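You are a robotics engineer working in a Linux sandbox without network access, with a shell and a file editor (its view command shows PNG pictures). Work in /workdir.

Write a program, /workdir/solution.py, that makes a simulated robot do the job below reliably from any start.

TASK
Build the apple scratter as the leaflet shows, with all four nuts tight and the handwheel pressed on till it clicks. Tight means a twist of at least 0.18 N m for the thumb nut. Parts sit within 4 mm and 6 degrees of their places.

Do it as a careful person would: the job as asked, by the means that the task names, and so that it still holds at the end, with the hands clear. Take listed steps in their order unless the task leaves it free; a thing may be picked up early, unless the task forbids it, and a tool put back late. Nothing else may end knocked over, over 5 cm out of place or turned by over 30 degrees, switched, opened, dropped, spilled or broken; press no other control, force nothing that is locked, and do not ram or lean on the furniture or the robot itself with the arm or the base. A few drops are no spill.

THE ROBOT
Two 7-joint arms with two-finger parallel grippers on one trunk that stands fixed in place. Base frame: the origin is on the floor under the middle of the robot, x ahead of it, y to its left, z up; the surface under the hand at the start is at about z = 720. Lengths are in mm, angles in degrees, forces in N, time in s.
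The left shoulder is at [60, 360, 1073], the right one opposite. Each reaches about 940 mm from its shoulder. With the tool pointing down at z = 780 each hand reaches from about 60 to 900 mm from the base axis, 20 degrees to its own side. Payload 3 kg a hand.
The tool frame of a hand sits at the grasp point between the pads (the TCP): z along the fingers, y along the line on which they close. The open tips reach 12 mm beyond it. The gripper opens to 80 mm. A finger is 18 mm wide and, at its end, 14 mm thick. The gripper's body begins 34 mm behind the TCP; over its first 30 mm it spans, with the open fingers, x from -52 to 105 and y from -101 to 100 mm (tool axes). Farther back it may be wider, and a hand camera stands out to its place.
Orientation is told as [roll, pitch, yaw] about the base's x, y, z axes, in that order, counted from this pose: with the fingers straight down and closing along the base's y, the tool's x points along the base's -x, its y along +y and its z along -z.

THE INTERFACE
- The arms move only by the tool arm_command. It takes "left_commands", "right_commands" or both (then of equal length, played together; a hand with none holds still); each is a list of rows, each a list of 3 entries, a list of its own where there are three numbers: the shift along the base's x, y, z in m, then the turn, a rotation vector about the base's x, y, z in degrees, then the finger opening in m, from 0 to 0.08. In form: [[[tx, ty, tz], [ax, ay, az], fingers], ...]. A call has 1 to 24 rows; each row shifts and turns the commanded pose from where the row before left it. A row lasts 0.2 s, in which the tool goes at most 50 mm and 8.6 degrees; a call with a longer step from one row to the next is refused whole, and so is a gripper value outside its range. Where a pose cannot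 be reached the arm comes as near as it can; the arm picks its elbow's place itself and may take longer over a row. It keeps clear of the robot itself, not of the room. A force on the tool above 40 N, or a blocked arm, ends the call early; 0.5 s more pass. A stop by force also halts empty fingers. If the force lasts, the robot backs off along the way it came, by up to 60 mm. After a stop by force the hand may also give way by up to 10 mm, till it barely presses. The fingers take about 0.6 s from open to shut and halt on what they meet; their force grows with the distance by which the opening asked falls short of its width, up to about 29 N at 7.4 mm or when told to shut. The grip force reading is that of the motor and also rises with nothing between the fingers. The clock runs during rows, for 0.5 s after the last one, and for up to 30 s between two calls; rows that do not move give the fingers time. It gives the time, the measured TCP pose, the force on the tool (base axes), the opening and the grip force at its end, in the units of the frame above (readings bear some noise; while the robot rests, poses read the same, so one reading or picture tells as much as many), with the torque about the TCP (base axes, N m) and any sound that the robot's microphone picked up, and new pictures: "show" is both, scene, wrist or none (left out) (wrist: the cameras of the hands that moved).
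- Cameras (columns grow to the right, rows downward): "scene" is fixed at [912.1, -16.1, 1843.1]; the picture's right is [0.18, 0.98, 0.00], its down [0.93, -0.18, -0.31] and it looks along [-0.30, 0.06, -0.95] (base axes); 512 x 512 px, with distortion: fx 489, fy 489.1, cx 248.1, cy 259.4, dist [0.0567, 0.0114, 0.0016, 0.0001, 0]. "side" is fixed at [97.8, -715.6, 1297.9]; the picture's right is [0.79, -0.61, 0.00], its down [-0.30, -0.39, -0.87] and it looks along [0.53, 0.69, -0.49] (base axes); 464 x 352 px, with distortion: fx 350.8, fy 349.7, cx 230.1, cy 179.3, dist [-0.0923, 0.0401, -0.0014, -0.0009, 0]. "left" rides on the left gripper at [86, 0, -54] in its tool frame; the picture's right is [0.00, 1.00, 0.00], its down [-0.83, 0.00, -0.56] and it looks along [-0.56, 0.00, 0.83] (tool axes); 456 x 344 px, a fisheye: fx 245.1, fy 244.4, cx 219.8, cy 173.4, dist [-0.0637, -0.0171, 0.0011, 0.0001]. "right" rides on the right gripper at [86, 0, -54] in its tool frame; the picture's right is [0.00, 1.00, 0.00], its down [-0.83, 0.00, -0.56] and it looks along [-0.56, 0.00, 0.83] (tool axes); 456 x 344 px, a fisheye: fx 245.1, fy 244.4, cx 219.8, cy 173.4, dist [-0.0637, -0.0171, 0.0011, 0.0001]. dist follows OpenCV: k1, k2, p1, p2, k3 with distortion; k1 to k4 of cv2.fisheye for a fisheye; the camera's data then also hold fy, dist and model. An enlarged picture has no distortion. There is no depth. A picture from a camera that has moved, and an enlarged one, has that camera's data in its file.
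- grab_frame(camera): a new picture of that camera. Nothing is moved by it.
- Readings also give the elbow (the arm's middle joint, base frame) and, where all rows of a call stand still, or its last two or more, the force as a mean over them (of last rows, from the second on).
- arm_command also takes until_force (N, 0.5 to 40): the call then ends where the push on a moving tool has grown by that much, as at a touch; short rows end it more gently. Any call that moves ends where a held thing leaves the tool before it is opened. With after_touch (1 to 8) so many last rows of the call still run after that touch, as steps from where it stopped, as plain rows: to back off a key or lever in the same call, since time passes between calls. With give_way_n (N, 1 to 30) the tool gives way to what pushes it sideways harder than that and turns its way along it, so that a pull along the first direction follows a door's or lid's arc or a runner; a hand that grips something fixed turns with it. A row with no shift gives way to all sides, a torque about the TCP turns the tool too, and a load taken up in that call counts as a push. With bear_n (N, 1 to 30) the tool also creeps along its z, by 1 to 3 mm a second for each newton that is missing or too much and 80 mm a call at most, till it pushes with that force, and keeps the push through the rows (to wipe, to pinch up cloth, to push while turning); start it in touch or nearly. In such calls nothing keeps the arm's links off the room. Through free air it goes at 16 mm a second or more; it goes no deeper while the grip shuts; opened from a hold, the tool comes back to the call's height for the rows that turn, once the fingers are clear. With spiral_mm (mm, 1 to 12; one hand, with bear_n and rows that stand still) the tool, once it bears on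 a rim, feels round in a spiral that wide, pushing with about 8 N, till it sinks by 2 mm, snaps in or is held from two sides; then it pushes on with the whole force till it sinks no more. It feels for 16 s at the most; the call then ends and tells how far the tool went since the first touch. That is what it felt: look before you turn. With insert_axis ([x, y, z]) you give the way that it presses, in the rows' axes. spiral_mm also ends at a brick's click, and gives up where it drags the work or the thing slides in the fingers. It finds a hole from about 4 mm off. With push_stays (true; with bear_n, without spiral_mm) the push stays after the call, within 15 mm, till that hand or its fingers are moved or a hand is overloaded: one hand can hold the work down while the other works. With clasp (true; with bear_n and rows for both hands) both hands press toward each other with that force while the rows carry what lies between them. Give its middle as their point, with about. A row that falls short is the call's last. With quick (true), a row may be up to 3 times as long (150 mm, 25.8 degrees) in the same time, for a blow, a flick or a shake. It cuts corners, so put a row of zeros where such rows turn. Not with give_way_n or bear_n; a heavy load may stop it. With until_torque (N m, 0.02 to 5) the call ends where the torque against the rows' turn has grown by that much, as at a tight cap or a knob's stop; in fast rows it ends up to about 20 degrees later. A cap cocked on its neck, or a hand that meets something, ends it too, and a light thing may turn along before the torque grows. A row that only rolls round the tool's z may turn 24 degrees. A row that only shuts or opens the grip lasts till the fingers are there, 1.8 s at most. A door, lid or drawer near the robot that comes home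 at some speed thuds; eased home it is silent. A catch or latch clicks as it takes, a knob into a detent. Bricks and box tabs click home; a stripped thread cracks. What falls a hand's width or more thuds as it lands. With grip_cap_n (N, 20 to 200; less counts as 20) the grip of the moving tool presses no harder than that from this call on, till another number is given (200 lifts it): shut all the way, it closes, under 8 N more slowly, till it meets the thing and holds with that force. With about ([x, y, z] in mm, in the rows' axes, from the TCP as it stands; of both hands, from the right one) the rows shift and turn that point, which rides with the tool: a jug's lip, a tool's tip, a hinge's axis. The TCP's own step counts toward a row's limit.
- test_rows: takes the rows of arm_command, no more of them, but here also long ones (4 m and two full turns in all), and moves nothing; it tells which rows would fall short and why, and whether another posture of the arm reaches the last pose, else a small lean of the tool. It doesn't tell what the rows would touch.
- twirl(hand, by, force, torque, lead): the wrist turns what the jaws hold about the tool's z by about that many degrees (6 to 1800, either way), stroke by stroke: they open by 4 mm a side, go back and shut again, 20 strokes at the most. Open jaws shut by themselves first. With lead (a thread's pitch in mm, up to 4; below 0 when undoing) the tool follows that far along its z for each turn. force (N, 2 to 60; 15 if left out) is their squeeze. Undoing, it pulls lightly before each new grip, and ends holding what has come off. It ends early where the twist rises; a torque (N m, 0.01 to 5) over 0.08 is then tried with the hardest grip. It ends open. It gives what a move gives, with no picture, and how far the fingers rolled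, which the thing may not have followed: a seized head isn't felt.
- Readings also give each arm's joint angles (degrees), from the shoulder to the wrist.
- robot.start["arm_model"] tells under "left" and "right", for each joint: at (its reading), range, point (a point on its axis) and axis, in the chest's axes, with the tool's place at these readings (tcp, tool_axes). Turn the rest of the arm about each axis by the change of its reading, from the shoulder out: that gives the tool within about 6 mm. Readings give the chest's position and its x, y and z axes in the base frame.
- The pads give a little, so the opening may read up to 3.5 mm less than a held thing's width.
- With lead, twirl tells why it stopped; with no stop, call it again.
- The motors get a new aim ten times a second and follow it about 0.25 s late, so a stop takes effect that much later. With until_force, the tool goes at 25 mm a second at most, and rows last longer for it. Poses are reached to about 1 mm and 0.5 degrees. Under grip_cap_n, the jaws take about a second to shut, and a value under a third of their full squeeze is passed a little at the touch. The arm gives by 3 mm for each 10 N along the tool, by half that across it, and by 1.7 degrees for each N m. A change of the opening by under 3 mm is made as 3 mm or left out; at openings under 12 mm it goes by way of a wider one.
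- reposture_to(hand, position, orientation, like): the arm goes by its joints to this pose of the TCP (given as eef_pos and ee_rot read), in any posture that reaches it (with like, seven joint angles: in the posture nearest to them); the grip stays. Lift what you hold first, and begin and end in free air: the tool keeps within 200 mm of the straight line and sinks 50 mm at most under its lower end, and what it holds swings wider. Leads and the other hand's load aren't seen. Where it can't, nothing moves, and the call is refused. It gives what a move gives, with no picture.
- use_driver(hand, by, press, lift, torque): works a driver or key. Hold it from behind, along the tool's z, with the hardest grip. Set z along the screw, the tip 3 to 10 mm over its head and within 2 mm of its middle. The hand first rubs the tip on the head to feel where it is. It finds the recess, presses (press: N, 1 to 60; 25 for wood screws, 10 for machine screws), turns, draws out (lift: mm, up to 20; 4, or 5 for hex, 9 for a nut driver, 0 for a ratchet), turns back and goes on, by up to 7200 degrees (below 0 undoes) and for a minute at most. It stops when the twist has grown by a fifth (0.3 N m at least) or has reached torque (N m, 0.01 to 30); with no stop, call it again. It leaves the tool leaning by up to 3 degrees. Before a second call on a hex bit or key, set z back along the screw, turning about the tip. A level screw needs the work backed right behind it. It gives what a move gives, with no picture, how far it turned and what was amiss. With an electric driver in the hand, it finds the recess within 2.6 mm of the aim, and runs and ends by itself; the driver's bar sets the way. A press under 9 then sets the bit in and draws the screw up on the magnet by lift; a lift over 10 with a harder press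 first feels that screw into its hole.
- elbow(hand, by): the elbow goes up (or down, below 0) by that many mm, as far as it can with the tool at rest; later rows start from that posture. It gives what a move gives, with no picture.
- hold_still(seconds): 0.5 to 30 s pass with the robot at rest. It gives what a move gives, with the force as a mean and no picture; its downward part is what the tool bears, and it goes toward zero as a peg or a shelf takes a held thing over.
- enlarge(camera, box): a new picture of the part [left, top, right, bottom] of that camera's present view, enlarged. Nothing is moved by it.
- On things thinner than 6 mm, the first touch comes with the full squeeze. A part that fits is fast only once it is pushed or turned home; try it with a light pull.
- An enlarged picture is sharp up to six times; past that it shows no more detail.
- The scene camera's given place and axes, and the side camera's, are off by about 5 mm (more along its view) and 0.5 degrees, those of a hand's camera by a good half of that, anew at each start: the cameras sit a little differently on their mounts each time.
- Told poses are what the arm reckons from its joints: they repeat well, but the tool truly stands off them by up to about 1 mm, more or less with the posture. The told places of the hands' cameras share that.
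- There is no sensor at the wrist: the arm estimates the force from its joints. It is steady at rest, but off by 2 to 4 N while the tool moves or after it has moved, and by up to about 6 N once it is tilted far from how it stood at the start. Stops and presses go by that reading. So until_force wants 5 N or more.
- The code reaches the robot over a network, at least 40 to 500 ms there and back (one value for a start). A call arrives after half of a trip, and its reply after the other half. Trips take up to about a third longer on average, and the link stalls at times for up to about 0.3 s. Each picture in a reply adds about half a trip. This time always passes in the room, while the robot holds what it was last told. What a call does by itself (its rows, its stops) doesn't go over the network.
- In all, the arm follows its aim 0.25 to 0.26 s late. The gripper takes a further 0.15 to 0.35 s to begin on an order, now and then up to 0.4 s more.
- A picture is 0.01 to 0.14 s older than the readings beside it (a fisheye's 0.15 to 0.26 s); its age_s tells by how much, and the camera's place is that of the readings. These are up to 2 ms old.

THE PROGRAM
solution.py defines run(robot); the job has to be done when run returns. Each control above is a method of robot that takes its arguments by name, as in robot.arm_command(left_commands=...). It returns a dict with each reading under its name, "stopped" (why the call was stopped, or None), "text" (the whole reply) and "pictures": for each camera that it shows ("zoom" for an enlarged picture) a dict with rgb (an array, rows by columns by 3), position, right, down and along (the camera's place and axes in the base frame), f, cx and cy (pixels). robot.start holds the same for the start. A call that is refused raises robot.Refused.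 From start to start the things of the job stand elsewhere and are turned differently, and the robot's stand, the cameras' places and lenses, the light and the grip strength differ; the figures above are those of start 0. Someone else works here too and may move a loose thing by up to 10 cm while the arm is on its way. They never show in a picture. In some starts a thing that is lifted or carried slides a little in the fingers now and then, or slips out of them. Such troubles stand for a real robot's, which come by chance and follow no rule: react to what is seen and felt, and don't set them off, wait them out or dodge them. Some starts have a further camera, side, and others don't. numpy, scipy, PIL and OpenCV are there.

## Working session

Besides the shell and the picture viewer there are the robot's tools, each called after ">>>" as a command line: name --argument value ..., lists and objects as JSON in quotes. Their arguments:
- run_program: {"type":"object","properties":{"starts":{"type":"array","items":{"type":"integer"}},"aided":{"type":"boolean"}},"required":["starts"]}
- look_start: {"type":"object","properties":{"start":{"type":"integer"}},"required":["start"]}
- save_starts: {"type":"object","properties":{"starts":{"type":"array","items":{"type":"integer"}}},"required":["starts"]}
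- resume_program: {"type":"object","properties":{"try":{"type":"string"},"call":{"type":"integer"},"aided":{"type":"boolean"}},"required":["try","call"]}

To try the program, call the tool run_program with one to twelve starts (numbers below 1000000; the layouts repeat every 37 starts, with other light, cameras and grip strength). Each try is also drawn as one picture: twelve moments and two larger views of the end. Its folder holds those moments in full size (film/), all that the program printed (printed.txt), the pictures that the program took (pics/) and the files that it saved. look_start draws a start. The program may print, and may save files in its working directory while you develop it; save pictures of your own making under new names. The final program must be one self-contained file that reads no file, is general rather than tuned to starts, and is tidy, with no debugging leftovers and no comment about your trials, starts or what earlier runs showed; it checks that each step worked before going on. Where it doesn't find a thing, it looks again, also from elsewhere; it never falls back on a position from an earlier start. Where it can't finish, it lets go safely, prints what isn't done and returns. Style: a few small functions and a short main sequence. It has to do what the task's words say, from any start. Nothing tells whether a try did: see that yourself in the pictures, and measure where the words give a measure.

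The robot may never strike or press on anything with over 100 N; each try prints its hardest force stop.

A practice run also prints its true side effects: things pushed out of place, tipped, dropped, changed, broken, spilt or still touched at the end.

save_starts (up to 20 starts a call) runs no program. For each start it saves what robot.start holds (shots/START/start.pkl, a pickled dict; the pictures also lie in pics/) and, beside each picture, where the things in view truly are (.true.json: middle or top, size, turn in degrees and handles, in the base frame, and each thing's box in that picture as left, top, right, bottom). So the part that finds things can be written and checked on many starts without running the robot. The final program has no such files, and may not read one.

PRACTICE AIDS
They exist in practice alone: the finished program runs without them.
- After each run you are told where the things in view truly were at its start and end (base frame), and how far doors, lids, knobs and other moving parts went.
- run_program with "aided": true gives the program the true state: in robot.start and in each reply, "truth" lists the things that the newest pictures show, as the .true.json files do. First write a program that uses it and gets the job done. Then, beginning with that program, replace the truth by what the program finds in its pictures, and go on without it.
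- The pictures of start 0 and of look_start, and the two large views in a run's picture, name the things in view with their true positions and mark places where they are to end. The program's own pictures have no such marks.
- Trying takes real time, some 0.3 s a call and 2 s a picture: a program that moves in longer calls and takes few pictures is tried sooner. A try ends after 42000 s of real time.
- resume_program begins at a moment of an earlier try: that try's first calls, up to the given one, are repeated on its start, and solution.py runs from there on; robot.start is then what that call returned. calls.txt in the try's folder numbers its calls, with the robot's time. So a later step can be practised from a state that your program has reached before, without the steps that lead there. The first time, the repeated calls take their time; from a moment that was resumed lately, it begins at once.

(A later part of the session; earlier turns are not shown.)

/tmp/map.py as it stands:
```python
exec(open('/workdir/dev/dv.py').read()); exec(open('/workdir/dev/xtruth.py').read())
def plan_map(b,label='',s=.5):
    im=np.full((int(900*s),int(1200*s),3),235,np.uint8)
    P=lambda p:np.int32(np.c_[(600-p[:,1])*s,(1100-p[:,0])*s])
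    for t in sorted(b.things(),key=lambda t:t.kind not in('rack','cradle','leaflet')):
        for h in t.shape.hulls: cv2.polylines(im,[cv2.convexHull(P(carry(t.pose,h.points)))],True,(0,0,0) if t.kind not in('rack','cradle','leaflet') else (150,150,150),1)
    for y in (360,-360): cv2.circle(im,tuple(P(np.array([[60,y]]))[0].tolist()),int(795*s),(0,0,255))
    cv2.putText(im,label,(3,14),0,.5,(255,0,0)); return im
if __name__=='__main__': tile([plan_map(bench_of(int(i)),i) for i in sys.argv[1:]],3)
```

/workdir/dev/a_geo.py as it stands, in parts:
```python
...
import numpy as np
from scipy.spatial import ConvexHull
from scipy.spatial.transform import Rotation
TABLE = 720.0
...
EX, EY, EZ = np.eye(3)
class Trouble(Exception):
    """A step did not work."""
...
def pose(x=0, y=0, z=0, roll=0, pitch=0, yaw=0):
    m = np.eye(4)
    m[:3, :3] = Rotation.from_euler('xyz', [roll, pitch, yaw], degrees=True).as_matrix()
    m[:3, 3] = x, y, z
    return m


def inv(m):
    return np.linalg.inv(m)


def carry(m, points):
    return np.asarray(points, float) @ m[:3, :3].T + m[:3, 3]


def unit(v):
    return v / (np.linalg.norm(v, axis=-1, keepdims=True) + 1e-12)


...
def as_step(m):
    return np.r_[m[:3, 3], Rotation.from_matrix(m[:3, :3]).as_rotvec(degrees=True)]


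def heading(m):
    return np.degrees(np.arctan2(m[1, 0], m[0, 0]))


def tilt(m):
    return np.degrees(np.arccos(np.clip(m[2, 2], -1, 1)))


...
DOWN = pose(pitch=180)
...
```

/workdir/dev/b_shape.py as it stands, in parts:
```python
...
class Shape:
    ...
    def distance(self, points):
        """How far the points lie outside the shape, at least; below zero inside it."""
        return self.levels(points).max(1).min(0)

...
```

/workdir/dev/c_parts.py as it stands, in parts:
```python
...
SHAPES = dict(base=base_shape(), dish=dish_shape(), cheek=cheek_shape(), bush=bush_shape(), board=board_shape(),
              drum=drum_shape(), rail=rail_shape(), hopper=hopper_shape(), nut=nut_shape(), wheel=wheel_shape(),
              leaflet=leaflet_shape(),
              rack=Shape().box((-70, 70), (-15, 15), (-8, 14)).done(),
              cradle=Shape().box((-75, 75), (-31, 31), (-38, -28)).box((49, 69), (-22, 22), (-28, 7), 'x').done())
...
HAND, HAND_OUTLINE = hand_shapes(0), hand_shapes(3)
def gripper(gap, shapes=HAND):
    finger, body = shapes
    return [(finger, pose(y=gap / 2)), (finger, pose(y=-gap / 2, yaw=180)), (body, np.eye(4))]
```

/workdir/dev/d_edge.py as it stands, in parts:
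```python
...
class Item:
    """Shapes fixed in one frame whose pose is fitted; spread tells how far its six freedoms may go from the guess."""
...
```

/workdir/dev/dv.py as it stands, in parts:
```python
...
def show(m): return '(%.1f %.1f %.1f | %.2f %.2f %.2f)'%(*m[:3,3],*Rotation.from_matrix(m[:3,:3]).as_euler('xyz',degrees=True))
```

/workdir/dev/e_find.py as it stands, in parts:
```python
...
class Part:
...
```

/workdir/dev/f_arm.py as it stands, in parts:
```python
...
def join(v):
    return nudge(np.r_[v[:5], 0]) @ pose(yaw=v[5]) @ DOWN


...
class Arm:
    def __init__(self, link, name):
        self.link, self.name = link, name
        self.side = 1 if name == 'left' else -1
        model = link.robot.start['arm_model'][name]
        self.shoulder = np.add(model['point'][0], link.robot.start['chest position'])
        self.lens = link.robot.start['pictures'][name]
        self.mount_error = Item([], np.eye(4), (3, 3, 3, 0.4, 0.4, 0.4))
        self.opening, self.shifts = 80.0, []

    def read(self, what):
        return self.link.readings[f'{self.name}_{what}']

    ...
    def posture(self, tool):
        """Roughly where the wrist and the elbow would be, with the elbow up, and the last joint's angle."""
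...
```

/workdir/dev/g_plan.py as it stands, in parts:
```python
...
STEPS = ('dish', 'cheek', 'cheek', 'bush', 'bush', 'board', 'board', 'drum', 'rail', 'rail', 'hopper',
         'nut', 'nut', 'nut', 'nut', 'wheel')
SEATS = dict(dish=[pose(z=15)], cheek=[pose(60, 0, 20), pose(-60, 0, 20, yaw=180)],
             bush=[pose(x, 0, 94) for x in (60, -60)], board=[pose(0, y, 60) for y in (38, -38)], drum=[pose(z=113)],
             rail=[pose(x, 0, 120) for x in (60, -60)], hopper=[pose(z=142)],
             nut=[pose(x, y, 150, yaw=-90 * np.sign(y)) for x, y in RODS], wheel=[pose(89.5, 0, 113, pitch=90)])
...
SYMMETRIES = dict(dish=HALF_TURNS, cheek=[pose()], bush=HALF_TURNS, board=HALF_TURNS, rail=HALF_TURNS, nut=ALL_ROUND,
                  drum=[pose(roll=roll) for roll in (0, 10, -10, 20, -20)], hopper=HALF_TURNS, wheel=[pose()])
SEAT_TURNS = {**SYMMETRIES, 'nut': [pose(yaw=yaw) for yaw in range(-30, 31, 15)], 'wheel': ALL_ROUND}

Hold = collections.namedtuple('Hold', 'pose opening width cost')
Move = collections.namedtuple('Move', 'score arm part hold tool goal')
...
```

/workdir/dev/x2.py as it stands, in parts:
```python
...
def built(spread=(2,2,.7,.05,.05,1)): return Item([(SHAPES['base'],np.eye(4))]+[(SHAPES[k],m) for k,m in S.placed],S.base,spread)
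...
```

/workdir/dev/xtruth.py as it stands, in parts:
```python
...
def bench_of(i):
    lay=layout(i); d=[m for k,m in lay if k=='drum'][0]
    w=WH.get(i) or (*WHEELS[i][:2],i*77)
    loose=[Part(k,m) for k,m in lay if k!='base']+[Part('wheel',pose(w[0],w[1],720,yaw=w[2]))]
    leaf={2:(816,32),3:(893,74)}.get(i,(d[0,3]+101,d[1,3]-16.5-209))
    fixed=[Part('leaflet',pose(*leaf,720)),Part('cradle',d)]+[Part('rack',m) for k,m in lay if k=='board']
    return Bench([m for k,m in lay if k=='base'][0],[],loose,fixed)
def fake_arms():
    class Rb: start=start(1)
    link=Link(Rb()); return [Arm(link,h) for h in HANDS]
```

```bash
cd /workdir && python3 - <<'E'
s=open('dev/g_plan.py').read()
head=s[:s.index("Hold = collections.namedtuple")]
open('dev/g_plan.py','w').write(head+'''# slack: how far off the hand may be when it shuts, since the shutting fingers then draw the part to their middle.
Hold = collections.namedtuple('Hold', 'pose slack opening width cost')
Move = collections.namedtuple('Move', 'score arm part hold tool goal')


def holds(places, yaws, opening, width, leans=(0,), slacks=((0, 0),), cost=0.0):
    """Ways to hold a part. A lean turns the tool about the fingers' line; above zero it raises the camera."""
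    found = []
    for (x, y, z), yaw, lean, (aside, cant) in itertools.product(places, yaws, leans, slacks):
        gap = 80 if aside else opening
        sink = 12 * np.cos(np.radians(lean)) + 9 * np.sin(np.radians(abs(lean))) - 12
        height = max(z, 13.5 + (gap / 2 + 14) * np.radians(abs(cant))) if cant else z
        where = pose(x, y, height + sink, yaw=yaw) @ pose(np.clip(0.3 * lean, -6, 6), pitch=lean) @ DOWN
        found.append(Hold(where, pose(y=aside, roll=cant), gap, width,
                          cost + abs(lean) / 40 + abs(aside) / 48 + abs(cant) / 16))
    return found


# Holds by which a part can go into the scratter, and further ones by which it can be moved on the table.
FITTING = dict(dish=holds([(-41.2, -22, 25)], [90], 24, 3) + holds([(-41.2, 22, 25)], [-90], 24, 3)
               + holds([(0, -61.2, 25)], [0, 180], 24, 3, cost=0.5),
               cheek=holds([(0, -23, 88)], [90], 30, 20) + holds([(0, 23, 88)], [-90], 30, 20),
               bush=holds([(0, 0, 23)], [90], 38, 26), board=holds([(0, 0, 70)], [0], 22, 8),
               drum=holds([(103, 0, 0)], [0], 30, 9.8),
               rail=holds([(0, -56, 15)], [90], 32, 20) + holds([(0, -56, 15)], [-90], 32, 20, cost=1),
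               hopper=holds([(0, 0, 50)], [0], 80, 77.5), nut=holds([(0, 0, 22)], [0], 38, 26.4),
               wheel=holds([(0, 0, 22.5)], [0, 20, -20, 40, -40], 40, 26))
LEANS = (0, 10, -10, 20, -20, 15, -15, 25, 30, 35, 40)
SLACKS = list(itertools.product((0, 24, -24), (0, 8, -8)))
FETCHING = dict(dish=holds([(-41.2, y, 25) for y in (-22, 0, 22)], [90, -90], 24, 3, LEANS[:5])
                + holds([(0, -61.2, 25)], [0, 180], 24, 3, LEANS[:5]),
                cheek=holds([(0, -23, 88), (0, 23, 88)], [90, -90], 30, 20, LEANS[:5]),
                bush=holds([(0, 0, 23)], [90], 38, 26, LEANS, SLACKS) + holds([(0, 0, 23)], [0], 44, 26, LEANS, SLACKS, 2),
                rail=holds([(0, 0, 15)], [90], 32, 20, LEANS, SLACKS)
                + holds([(0, -45, 15)], [90, -90], 32, 20, LEANS, SLACKS, 0.5)
                + holds([(0, -64, 15)], [90, -90], 32, 20, LEANS, SLACKS, 1.5),
                hopper=FITTING['hopper'] + holds([(0, -35, 50)], [0, 180], 24, 5.2, LEANS[:5], cost=2),
                nut=holds([(0, 0, 21)], [0], 38, 26.4, LEANS, SLACKS), board=[], drum=[],
                wheel=holds([(0, 0, 22.5)], range(0, 360, 20), 40, 26, LEANS)
                + [hold for a in range(0, 360, 72)
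                   for hold in holds([carry(pose(yaw=a), (32, 0, 13.5))], [a, a + 180], 16, 7.4, LEANS, cost=4)])
ENOUGH, AMPLE = 2.0, 12.0
SPOTS = np.array(list(itertools.product(range(340, 740, 20), range(-520, 521, 20))), float)


def cloud(parts):
    return np.vstack([carry(part.pose, part.shape.skin) for part in parts])


def from_line(points, a, b):
    share = np.clip((points - a) @ (b - a) / ((b - a) @ (b - a) + 1e-9), 0, 1)
    return np.linalg.norm(points - a - share[:, None] * (b - a), axis=1)


def freedom(arm, tool):
    """How far the arm is from the end of its reach and of its last joint's range, on the scale of a clearance."""
    wrist, _, twist = arm.posture(tool)
    span = np.linalg.norm(wrist - arm.shoulder)
    if any(np.abs(as_step(inv(tool) @ failed)).max() < 8 for failed in arm.failed):
        return -AMPLE
    return min((719 - span) / 2, (span - 170) / 3, (119 - twist) / 2, (twist + 209) / 2,
               (arm.side * tool[1, 3] + 260) / 6, AMPLE)


def room(arm, tool, opening, points, way=EZ, wanted=-np.inf):
    """The least clearance of hand and wrist from the points and the table, at the tool's pose and on the way there."""
    least = freedom(arm, tool)
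    if least < max(wanted, 0):
        return least if least >= 0 else least - AMPLE
    wrist, elbow, _ = arm.posture(tool)
    high = points[points[:, 2] > wrist[2] - 100]
    knuckle = wrist + 78 * unit(np.cross(tool[:3, 2], wrist - tool[:3, 3]))
    limbs = (*carry(tool, [(0, 0, -150), (0, 0, -245)]), 48), (wrist, knuckle, 54), (knuckle, elbow, 50)
    least = min(least, carry(tool, HAND[1].corners)[:, 2].min() - TABLE - 5,
                *(from_line(high, a, b).min(initial=999) - radius for a, b, radius in limbs))
    points = points[np.abs(points - tool[:3, 3]).max(1) < 220]
    for back in (0, 20, 45, 80) if least >= wanted else ():
        local = carry(inv(tool), points - back * way)
        local = local[((local > [-70, -115, -150]) & (local < [125, 115, 25])).all(1)]
        for shape, at in gripper(opening) if len(local) else ():
            clearance = shape.distance(carry(inv(at), local)).min()
            least = min(least, clearance if clearance > 0 else clearance - AMPLE / 2)
    return least


def roomiest(arm, grasp, opening, where, turns, points, way=EZ, wanted=-np.inf):
    """The score and the pose of the turn that leaves most room; of equals, the one with the easiest posture."""
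    best = -np.inf, where
    for turn in turns:
        tool = where @ turn @ grasp
        if np.linalg.norm(tool[:3, 3] - 207 * tool[:3, 2] - arm.shoulder) < 812 or best[0] == wanted == -np.inf:
            strain = abs(arm.posture(tool)[2] + 20) / 600 + tilt(turn) * way[2] / 10 + (1 - way[2]) * (1 - tool[2, 0]) * 3
            score = room(arm, tool, opening, points, way, max(wanted, best[0]) + strain) - strain
            best = max(best, (score, where @ turn), key=lambda option: option[0])
    return best


class Bench:
    """What stands where: the base, the (kind, pose on the base) built onto it, the loose parts and the fixtures."""

    def __init__(self, base, built=(), loose=(), fixed=()):
        self.base, self.built, self.loose, self.fixed = base, list(built), list(loose), list(fixed)
        self.untight = []

    def copy(self):
        return Bench(self.base, self.built, self.loose, self.fixed)

    def standing(self):
        return [Part('base', self.base)] + [Part(kind, self.base @ at) for kind, at in self.built] + self.fixed

    def things(self, but=None):
        return self.standing() + [part for part in self.loose if part is not but]

    def around(self):
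        """The bodies that may hide the scratter."""
        return [part.body for part in self.fixed + self.loose]

    def scratter(self, spread=(2, 2, 0.7, 0.05, 0.05, 1)):
        return Item([(SHAPES[kind], at) for kind, at in [('base', np.eye(4))] + self.built], self.base, spread)

    def stand(self, where):
        self.base = pose(*where[:2, 3], np.clip(where[2, 3], TABLE - 1.5, TABLE + 1.5), yaw=heading(where))

    def free_seats(self, kind):
        taken = [at[:3, 3] for other, at in self.built if other == kind]
        return [seat for seat in SEATS[kind] if not any(np.linalg.norm(seat[:3, 3] - t) < 20 for t in taken)]

    def way(self, kind):
        """The direction from which such a part goes into its seat."""
        return self.base[:3, 0] if kind == 'wheel' else EZ


def take(arm, part, hold, points, wanted=-np.inf):
    """The best way to take the part up by this hold, as a move without a goal."""
    grasp = hold.pose @ hold.slack
    score, turned = roomiest(arm, grasp, hold.opening, part.pose, SYMMETRIES[part.kind], points, EZ, wanted + hold.cost)
    own = carry(inv(grasp), part.shape.skin)
    if score > wanted and min(shape.distance(carry(inv(at), own)).min() for shape, at in gripper(hold.opening)) < -1.5:
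        score = -np.inf
    return Move(score - hold.cost, arm, part, hold, turned @ grasp, None)


def put(move, where, turns, points, way=EZ):
    """The score and the pose of the best way to leave the part of the move there."""
    return roomiest(move.arm, move.hold.pose, min(80, move.hold.width + 12), where, turns, points, way)


def best_fitting(arms, bench, parts):
    """The move with most room that takes one of the parts to a free seat."""
    best, rank = None, -np.inf
    for part in parts:
        points = cloud(bench.things(but=part))
        moves = [take(arm, part, hold, points) for arm in arms for hold in FITTING[part.kind]]
        for move, seat in itertools.product(sorted(moves, key=lambda move: -move.score), bench.free_seats(part.kind)):
            if move.score + 0.1 * (move.score + AMPLE) > rank:
                score, goal = put(move, bench.base @ seat, SEAT_TURNS[part.kind], points, bench.way(part.kind))
                worth = min(score, move.score) + 0.1 * (score + move.score)
                if worth > rank:
                    best, rank = move._replace(score=min(score, move.score), goal=goal), worth
    return best


def best_fetching(arms, bench, part):
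    """The way with most room to take the part up by any hold."""
    points, best = cloud(bench.things(but=part)), Move(-AMPLE / 2, None, part, None, None, None)
    for hold, arm in itertools.product(sorted(FETCHING[part.kind], key=lambda hold: hold.cost), arms):
        if best.score < AMPLE - 2 - hold.cost:
            best = max(best, take(arm, part, hold, points, best.score), key=lambda move: move.score)
    return best


def free_spots(bench, part):
    """Places on the table for the part; those well clear of everything and near the scratter come first."""
    gaps = cKDTree(cloud(bench.things(but=part))[:, :2]).query(SPOTS)[0] - part.shape.size
    worth = np.minimum(gaps, 100) - 0.1 * np.linalg.norm(SPOTS - bench.base[:2, 3], axis=1)
    worth[(gaps < 10) | (SPOTS[:, 0] < 320 + part.shape.size) | (np.abs(SPOTS[:, 1]) > 570 - part.shape.size)] = -np.inf
    while worth.max() > -np.inf:
        spot = SPOTS[worth.argmax()]
        yield pose(*spot, TABLE)
        worth[np.linalg.norm(SPOTS - spot, axis=1) < 70] = -np.inf


def laid_out(arms, bench, move, later):
    """The move with a goal on the table from which the part can be fitted later, and how well."""
    points, best = cloud(bench.things(but=move.part)), (-np.inf, move)
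    for spot, yaw in itertools.product(itertools.islice(free_spots(bench, move.part), 16), range(0, 360, 45)):
        score, goal = put(move, spot, [pose(yaw=yaw)], points)
        if score > best[0] and best[0] < AMPLE / 2:
            then, moved = later.copy(), Part(move.part.kind, goal)
            then.loose.remove(move.part)
            score = min(score, best_fitting(arms, then, [moved]).score + 2)
            best = max(best, (score, move._replace(goal=goal)), key=lambda option: option[0])
    return best


def awkward(arms, bench):
    """The moves that will lack room in their turn, each with the bench of that time."""
    bench = bench.copy()
    for kind in STEPS[len(bench.built):]:
        move = best_fitting(arms, bench, [part for part in bench.loose if part.kind == kind])
        if move:
            if move.score < ENOUGH:
                yield move, bench.copy()
            bench.loose.remove(move.part)
            bench.built.append((kind, inv(bench.base) @ move.goal))


def next_move(arms, bench):
    """Lays out a part that lies awkwardly, if this is a good time for it; else fits the leaflet's next part."""
    fetches = [(best_fetching(arms, bench, direct.part), direct, later) for direct, later in awkward(arms, bench)]
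    for move, direct, later in sorted(fetches, key=lambda entry: -entry[0].score):
        if move.arm and move.score > direct.score and (
                move.score >= ENOUGH or move.score >= best_fetching(arms, later, move.part).score):
            score, move = laid_out(arms, bench, move, later)
            if score > max(direct.score + 3, 0):
                return move
    kind = STEPS[len(bench.built)]
    move = best_fitting(arms, bench, [part for part in bench.loose if part.kind == kind])
    if not move or move.score < -AMPLE / 2:
        raise Trouble(f'no way to take a {kind} to its place')
    return move
''')
s=open('dev/a_geo.py').read().replace("import ConvexHull","import ConvexHull, cKDTree"); open('dev/a_geo.py','w').write(s)
s=open('dev/f_arm.py').read().replace("self.opening, self.shifts = 80.0, []","self.opening, self.shifts, self.failed = 80.0, [], []\n        self.load, self.way = None, EZ"); open('dev/f_arm.py','w').write(s)
E
cat > /tmp/p6.py <<'E'
exec(open('/workdir/dev/dv.py').read()); exec(open('/workdir/dev/xtruth.py').read())
arms=fake_arms()
def desc(m):
    return f'{m.part.kind}({m.part.pose[0,3]:.0f},{m.part.pose[1,3]:.0f}){m.arm.name[0]} {m.score:.1f}'+(f' l{tilt(m.hold.pose@DOWN):.0f}' if tilt(m.hold.pose@DOWN)>1 else '')+(' o' if m.hold.slack[1,3] else '')+(' c' if m.hold.slack[1,2] else '')+(' spoke' if m.hold.width==7.4 else '')
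for i in map(int,sys.argv[1:]):
    b=bench_of(i); t=time.time(); line=''; n=0; worst=0
    try:
      while len(b.built)<16 and n<30:
        t1=time.time(); m=next_move(arms,b); n+=1; worst=max(worst,time.time()-t1)
        b.loose.remove(m.part)
        if m.goal[2,3]<TABLE+5:
            b.loose.append(Part(m.part.kind,m.goal)); line+=f' @{len(b.built)}[{desc(m)}]' if m.score<5 or len(b.built) else f' {m.part.kind[0]}'
        else:
            b.built.append((m.part.kind,inv(b.base)@m.goal))
            if m.score<2: line+=f' FIT[{desc(m)}]'
    except Trouble as e: line+=f' TROUBLE {e}'
    print(i,line,f'{time.time()-t:.0f}s/{worst:.0f}',flush=True)
E
(time (python3 /tmp/p6.py 1 3 15 11 > /tmp/o1 2>&1 & python3 /tmp/p6.py 0 26 33 14 > /tmp/o2 2>&1; wait)); cat /tmp/o1 /tmp/o2
```

```text
1  n n @1[rail(546,-150)l 11.3 c] 39s/4
3  w n n @0[nut(829,31)l 3.7 l15 o c] 40s/5
15  r @0[wheel(932,-237)r 2.6 l40] TROUBLE no way to take a nut to its place 27s/2
11  w c 29s/8
0  n r n n TROUBLE no way to take a cheek to its place 15s/3
26  n @0[nut(914,249)l 4.1 l25 o c] @0[nut(834,-25)r -0.7 l15 c] @0[wheel(941,-370)r -1.3 l40 spoke] @1[rail(704,-164)r 10.5 c] 53s/7
33  w n @0[nut(867,-84)r 2.5 l20 o] TROUBLE no way to take a nut to its place 53s/4
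14  n n b n @0[wheel(942,-252)r -3.1 l25 spoke] 34s/2
real	2m35.829s
user	4m47.794s
sys	0m0.719s
```

```bash
cd /workdir && cat > /tmp/p7.py <<'E'
exec(open('/workdir/dev/dv.py').read()); exec(open('/workdir/dev/xtruth.py').read())
arms=fake_arms()
def why(m,b):
    out=[f'free {freedom(m.arm,m.tool):.1f}']
    for t in b.things(but=m.part):
        r=room(m.arm,m.tool,m.hold.opening,cloud([t]))
        if r<min(8,freedom(m.arm,m.tool))-.01: out.append(f'{t.kind} {r:.1f}')
    return f'{m.arm.name[0]} {m.score:.1f} lean {tilt(m.tool@DOWN):.0f} '+' '.join(out)
b=bench_of(0)
for p in b.loose:
    if p.kind=='cheek':
        print(show(p.pose)); pts=cloud(b.things(but=p))
        for h in FITTING['cheek']: print('  ',why(take(arms[0],p,h,pts),b))
        m=best_fetching(arms,b,p); print('  fetch',why(m,b) if m.arm else None)
b=bench_of(14); p=b.loose[-1]; pts=cloud(b.things(but=p))
for h in FETCHING['wheel'][198:]:
    m=take(arms[1],p,h,pts)
    if freedom(m.arm,m.tool)>3: print(why(m,b),m.tool[:3,3])
E
python3 /tmp/p7.py; python3 /tmp/map.py 0 11 20 14 6 1
```

```text
(566.0 181.0 720.0 | 0.00 0.00 -93.00)
   l -16.5 lean 0 free 12.0 base -16.5
   l -7.6 lean 0 free 12.0 base -7.4
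  fetch l 11.7 lean 10 free 12.0
(571.0 238.0 720.0 | 0.00 0.00 90.00)
   l 10.0 lean 0 free 12.0
   l 9.7 lean 0 free 12.0
  fetch l 10.2 lean 0 free 12.0
```

View /tmp/a.png

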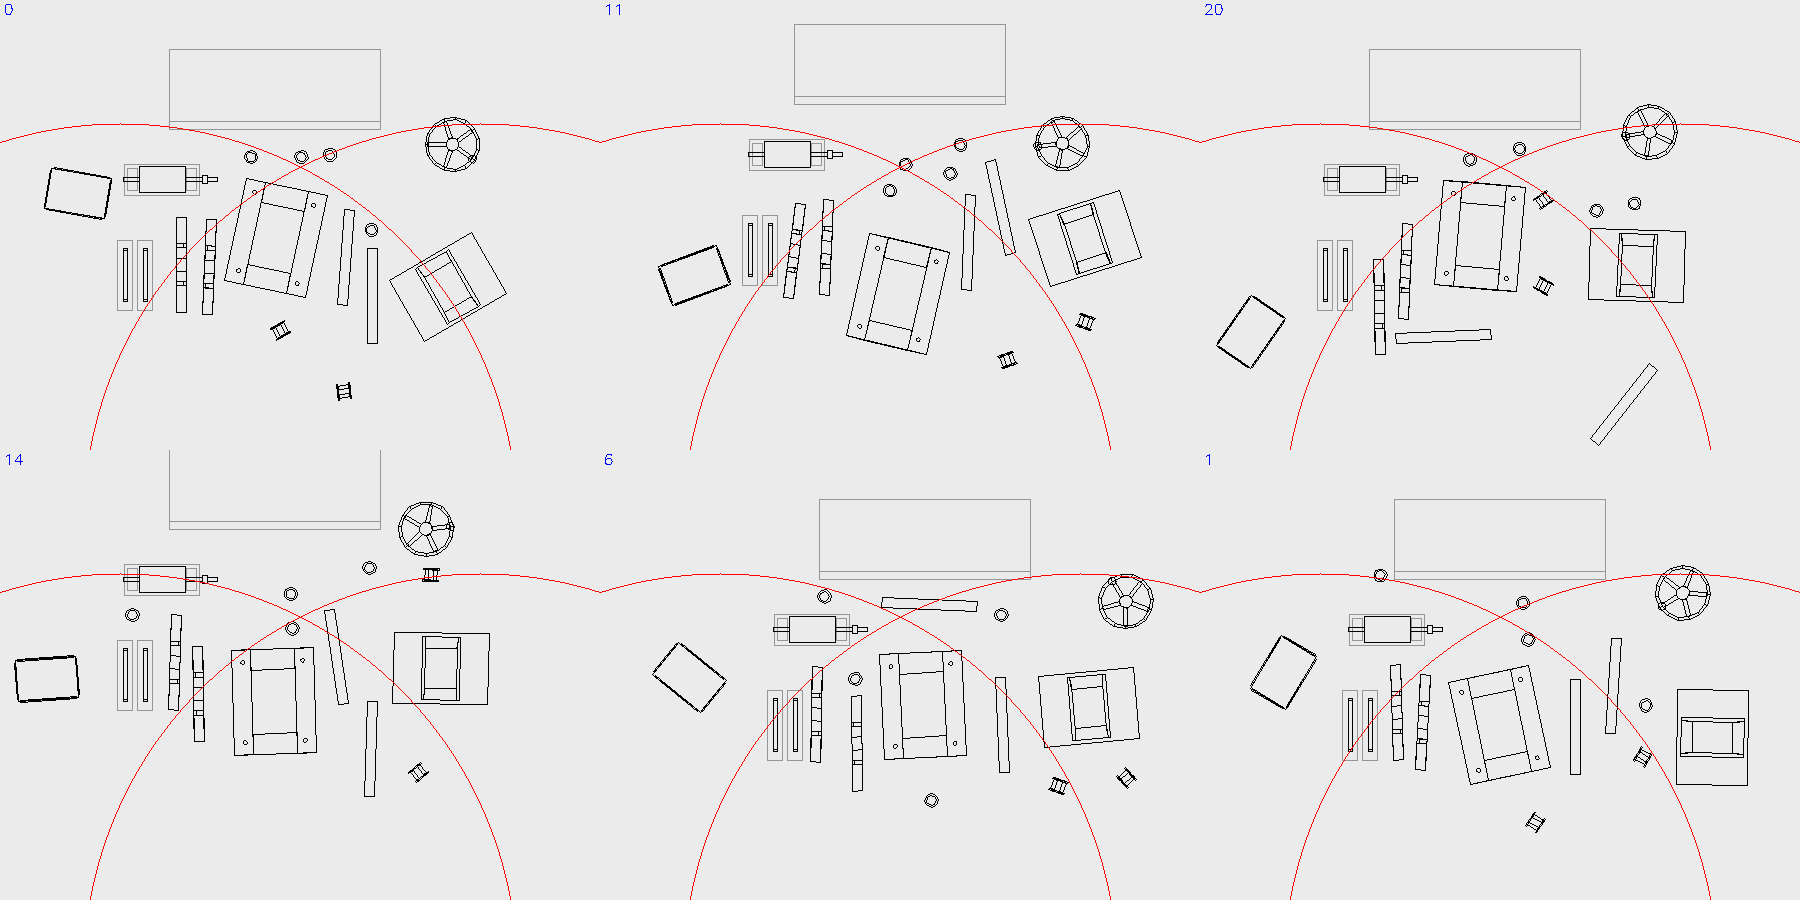

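```bash
cd /workdir && cat > /tmp/p8.py <<'E'
exec(open('/workdir/dev/dv.py').read()); exec(open('/workdir/dev/xtruth.py').read())
arms=fake_arms(); AMPLE=0.001*0+12
from scipy.optimize import differential_evolution
def terms(arm,tool,points):
    wrist, elbow, _ = arm.posture(tool)
    high = points[points[:, 2] > wrist[2] - 100]
    knuckle = wrist + 78 * unit(np.cross(tool[:3, 2], wrist - tool[:3, 3]))
    limbs = (*carry(tool, [(0, 0, -150), (0, 0, -245)]), 48), (wrist, knuckle, 54), (knuckle, elbow, 50)
    out=[freedom(arm,tool),carry(tool, HAND[1].corners)[:, 2].min() - TABLE - 5]+[from_line(high, a, b).min(initial=999) - radius for a, b, radius in limbs]
    points = points[np.abs(points - tool[:3, 3]).max(1) < 220]; h=99
    for back in (0,20,45,80):
        local = carry(inv(tool), points - back * EZ)
        local = local[((local > [-70, -115, -150]) & (local < [125, 115, 25])).all(1)]
        for shape, at in gripper(80) if len(local) else (): h=min(h,shape.distance(carry(inv(at), local)).min())
    return np.array(out+[h])
for i,x,y in [(15,874,43),(26,834,-25),(33,838,-15)][int(sys.argv[1])::2]:
    b=bench_of(i); p=min([p for p in b.loose if p.kind=='nut'],key=lambda p:np.hypot(p.pose[0,3]-x,p.pose[1,3]-y)); pts=cloud(b.things(but=p))
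    for arm in arms:
      for seed in (0,1):
        def tool(v):
            h=holds([(0,0,21)],[v[0]],80,26,[v[1]],[(v[2],v[3])])[0]; return pose(x,y,720)@h.pose@h.slack
        def f(v):
            t=tool(v); fr=freedom(arm,t)
            return -terms(arm,t,pts).min() if fr>-3 else 40-fr
        r=differential_evolution(f,[(0,360),(-28,45),(-24,24),(-10,10)],maxiter=60,popsize=20,seed=seed,polish=False,tol=1e-4)
        print(i,arm.name,round(-r.fun,1),r.x,terms(arm,tool(r.x),pts),flush=True)
E
(python3 /tmp/p8.py 0 > /tmp/o1 2>&1 & python3 /tmp/p8.py 1 > /tmp/o2 2>&1; wait); cat /tmp/o1 /tmp/o2
```

```text
15 left 0.7 [184.46  39.86 -19.2   -6.65] [ 9.9  18.91  0.77  0.75 13.97  0.74]
15 left 0.8 [184.35  39.9  -19.2   -6.58] [ 9.9  18.87  0.77  0.75 13.97  0.77]
15 right -17.8 [243.58  44.99 -23.89  -9.88] [ -3.    13.28   3.39  20.79   2.69 -17.78]
15 right -41.1 [167.77  44.98  23.97   9.99] [ -3.    13.36 -41.1   -4.74 -11.32  -2.76]
33 left -11.2 [316.39 -24.83  22.18  -0.05] [ -2.54  17.84  -6.93  12.83  17.36 -11.21]
33 left -2.8 [153.34  20.69 -18.84  -9.99] [-2.8  29.36 -2.66 20.09 24.37 -2.8 ]
33 right 1.5 [179.49  14.04  11.71   9.74] [ 1.54 31.55  1.58 15.08 23.44  1.53]
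33 right 1.6 [359.5  -14.05 -11.07  -9.99] [ 1.56 31.33  1.58 15.11 23.71  1.59]
26 left -4.6 [151.85  21.55 -23.95  -9.93] [-2.81 29.13 -3.46 14.09 18.09 -4.6 ]
26 left -3.8 [152.4   21.15 -23.77  -9.97] [-2.98 29.22 -3.77 15.23 19.23 -3.71]
26 right 3.0 [177.92  12.76   9.86   8.89] [ 2.99 32.61  3.01 13.01 25.23  2.99]
26 right 3.0 [357.52 -12.6  -18.16  -5.94] [ 2.95 37.04  2.98 13.84 23.76  2.96]
```

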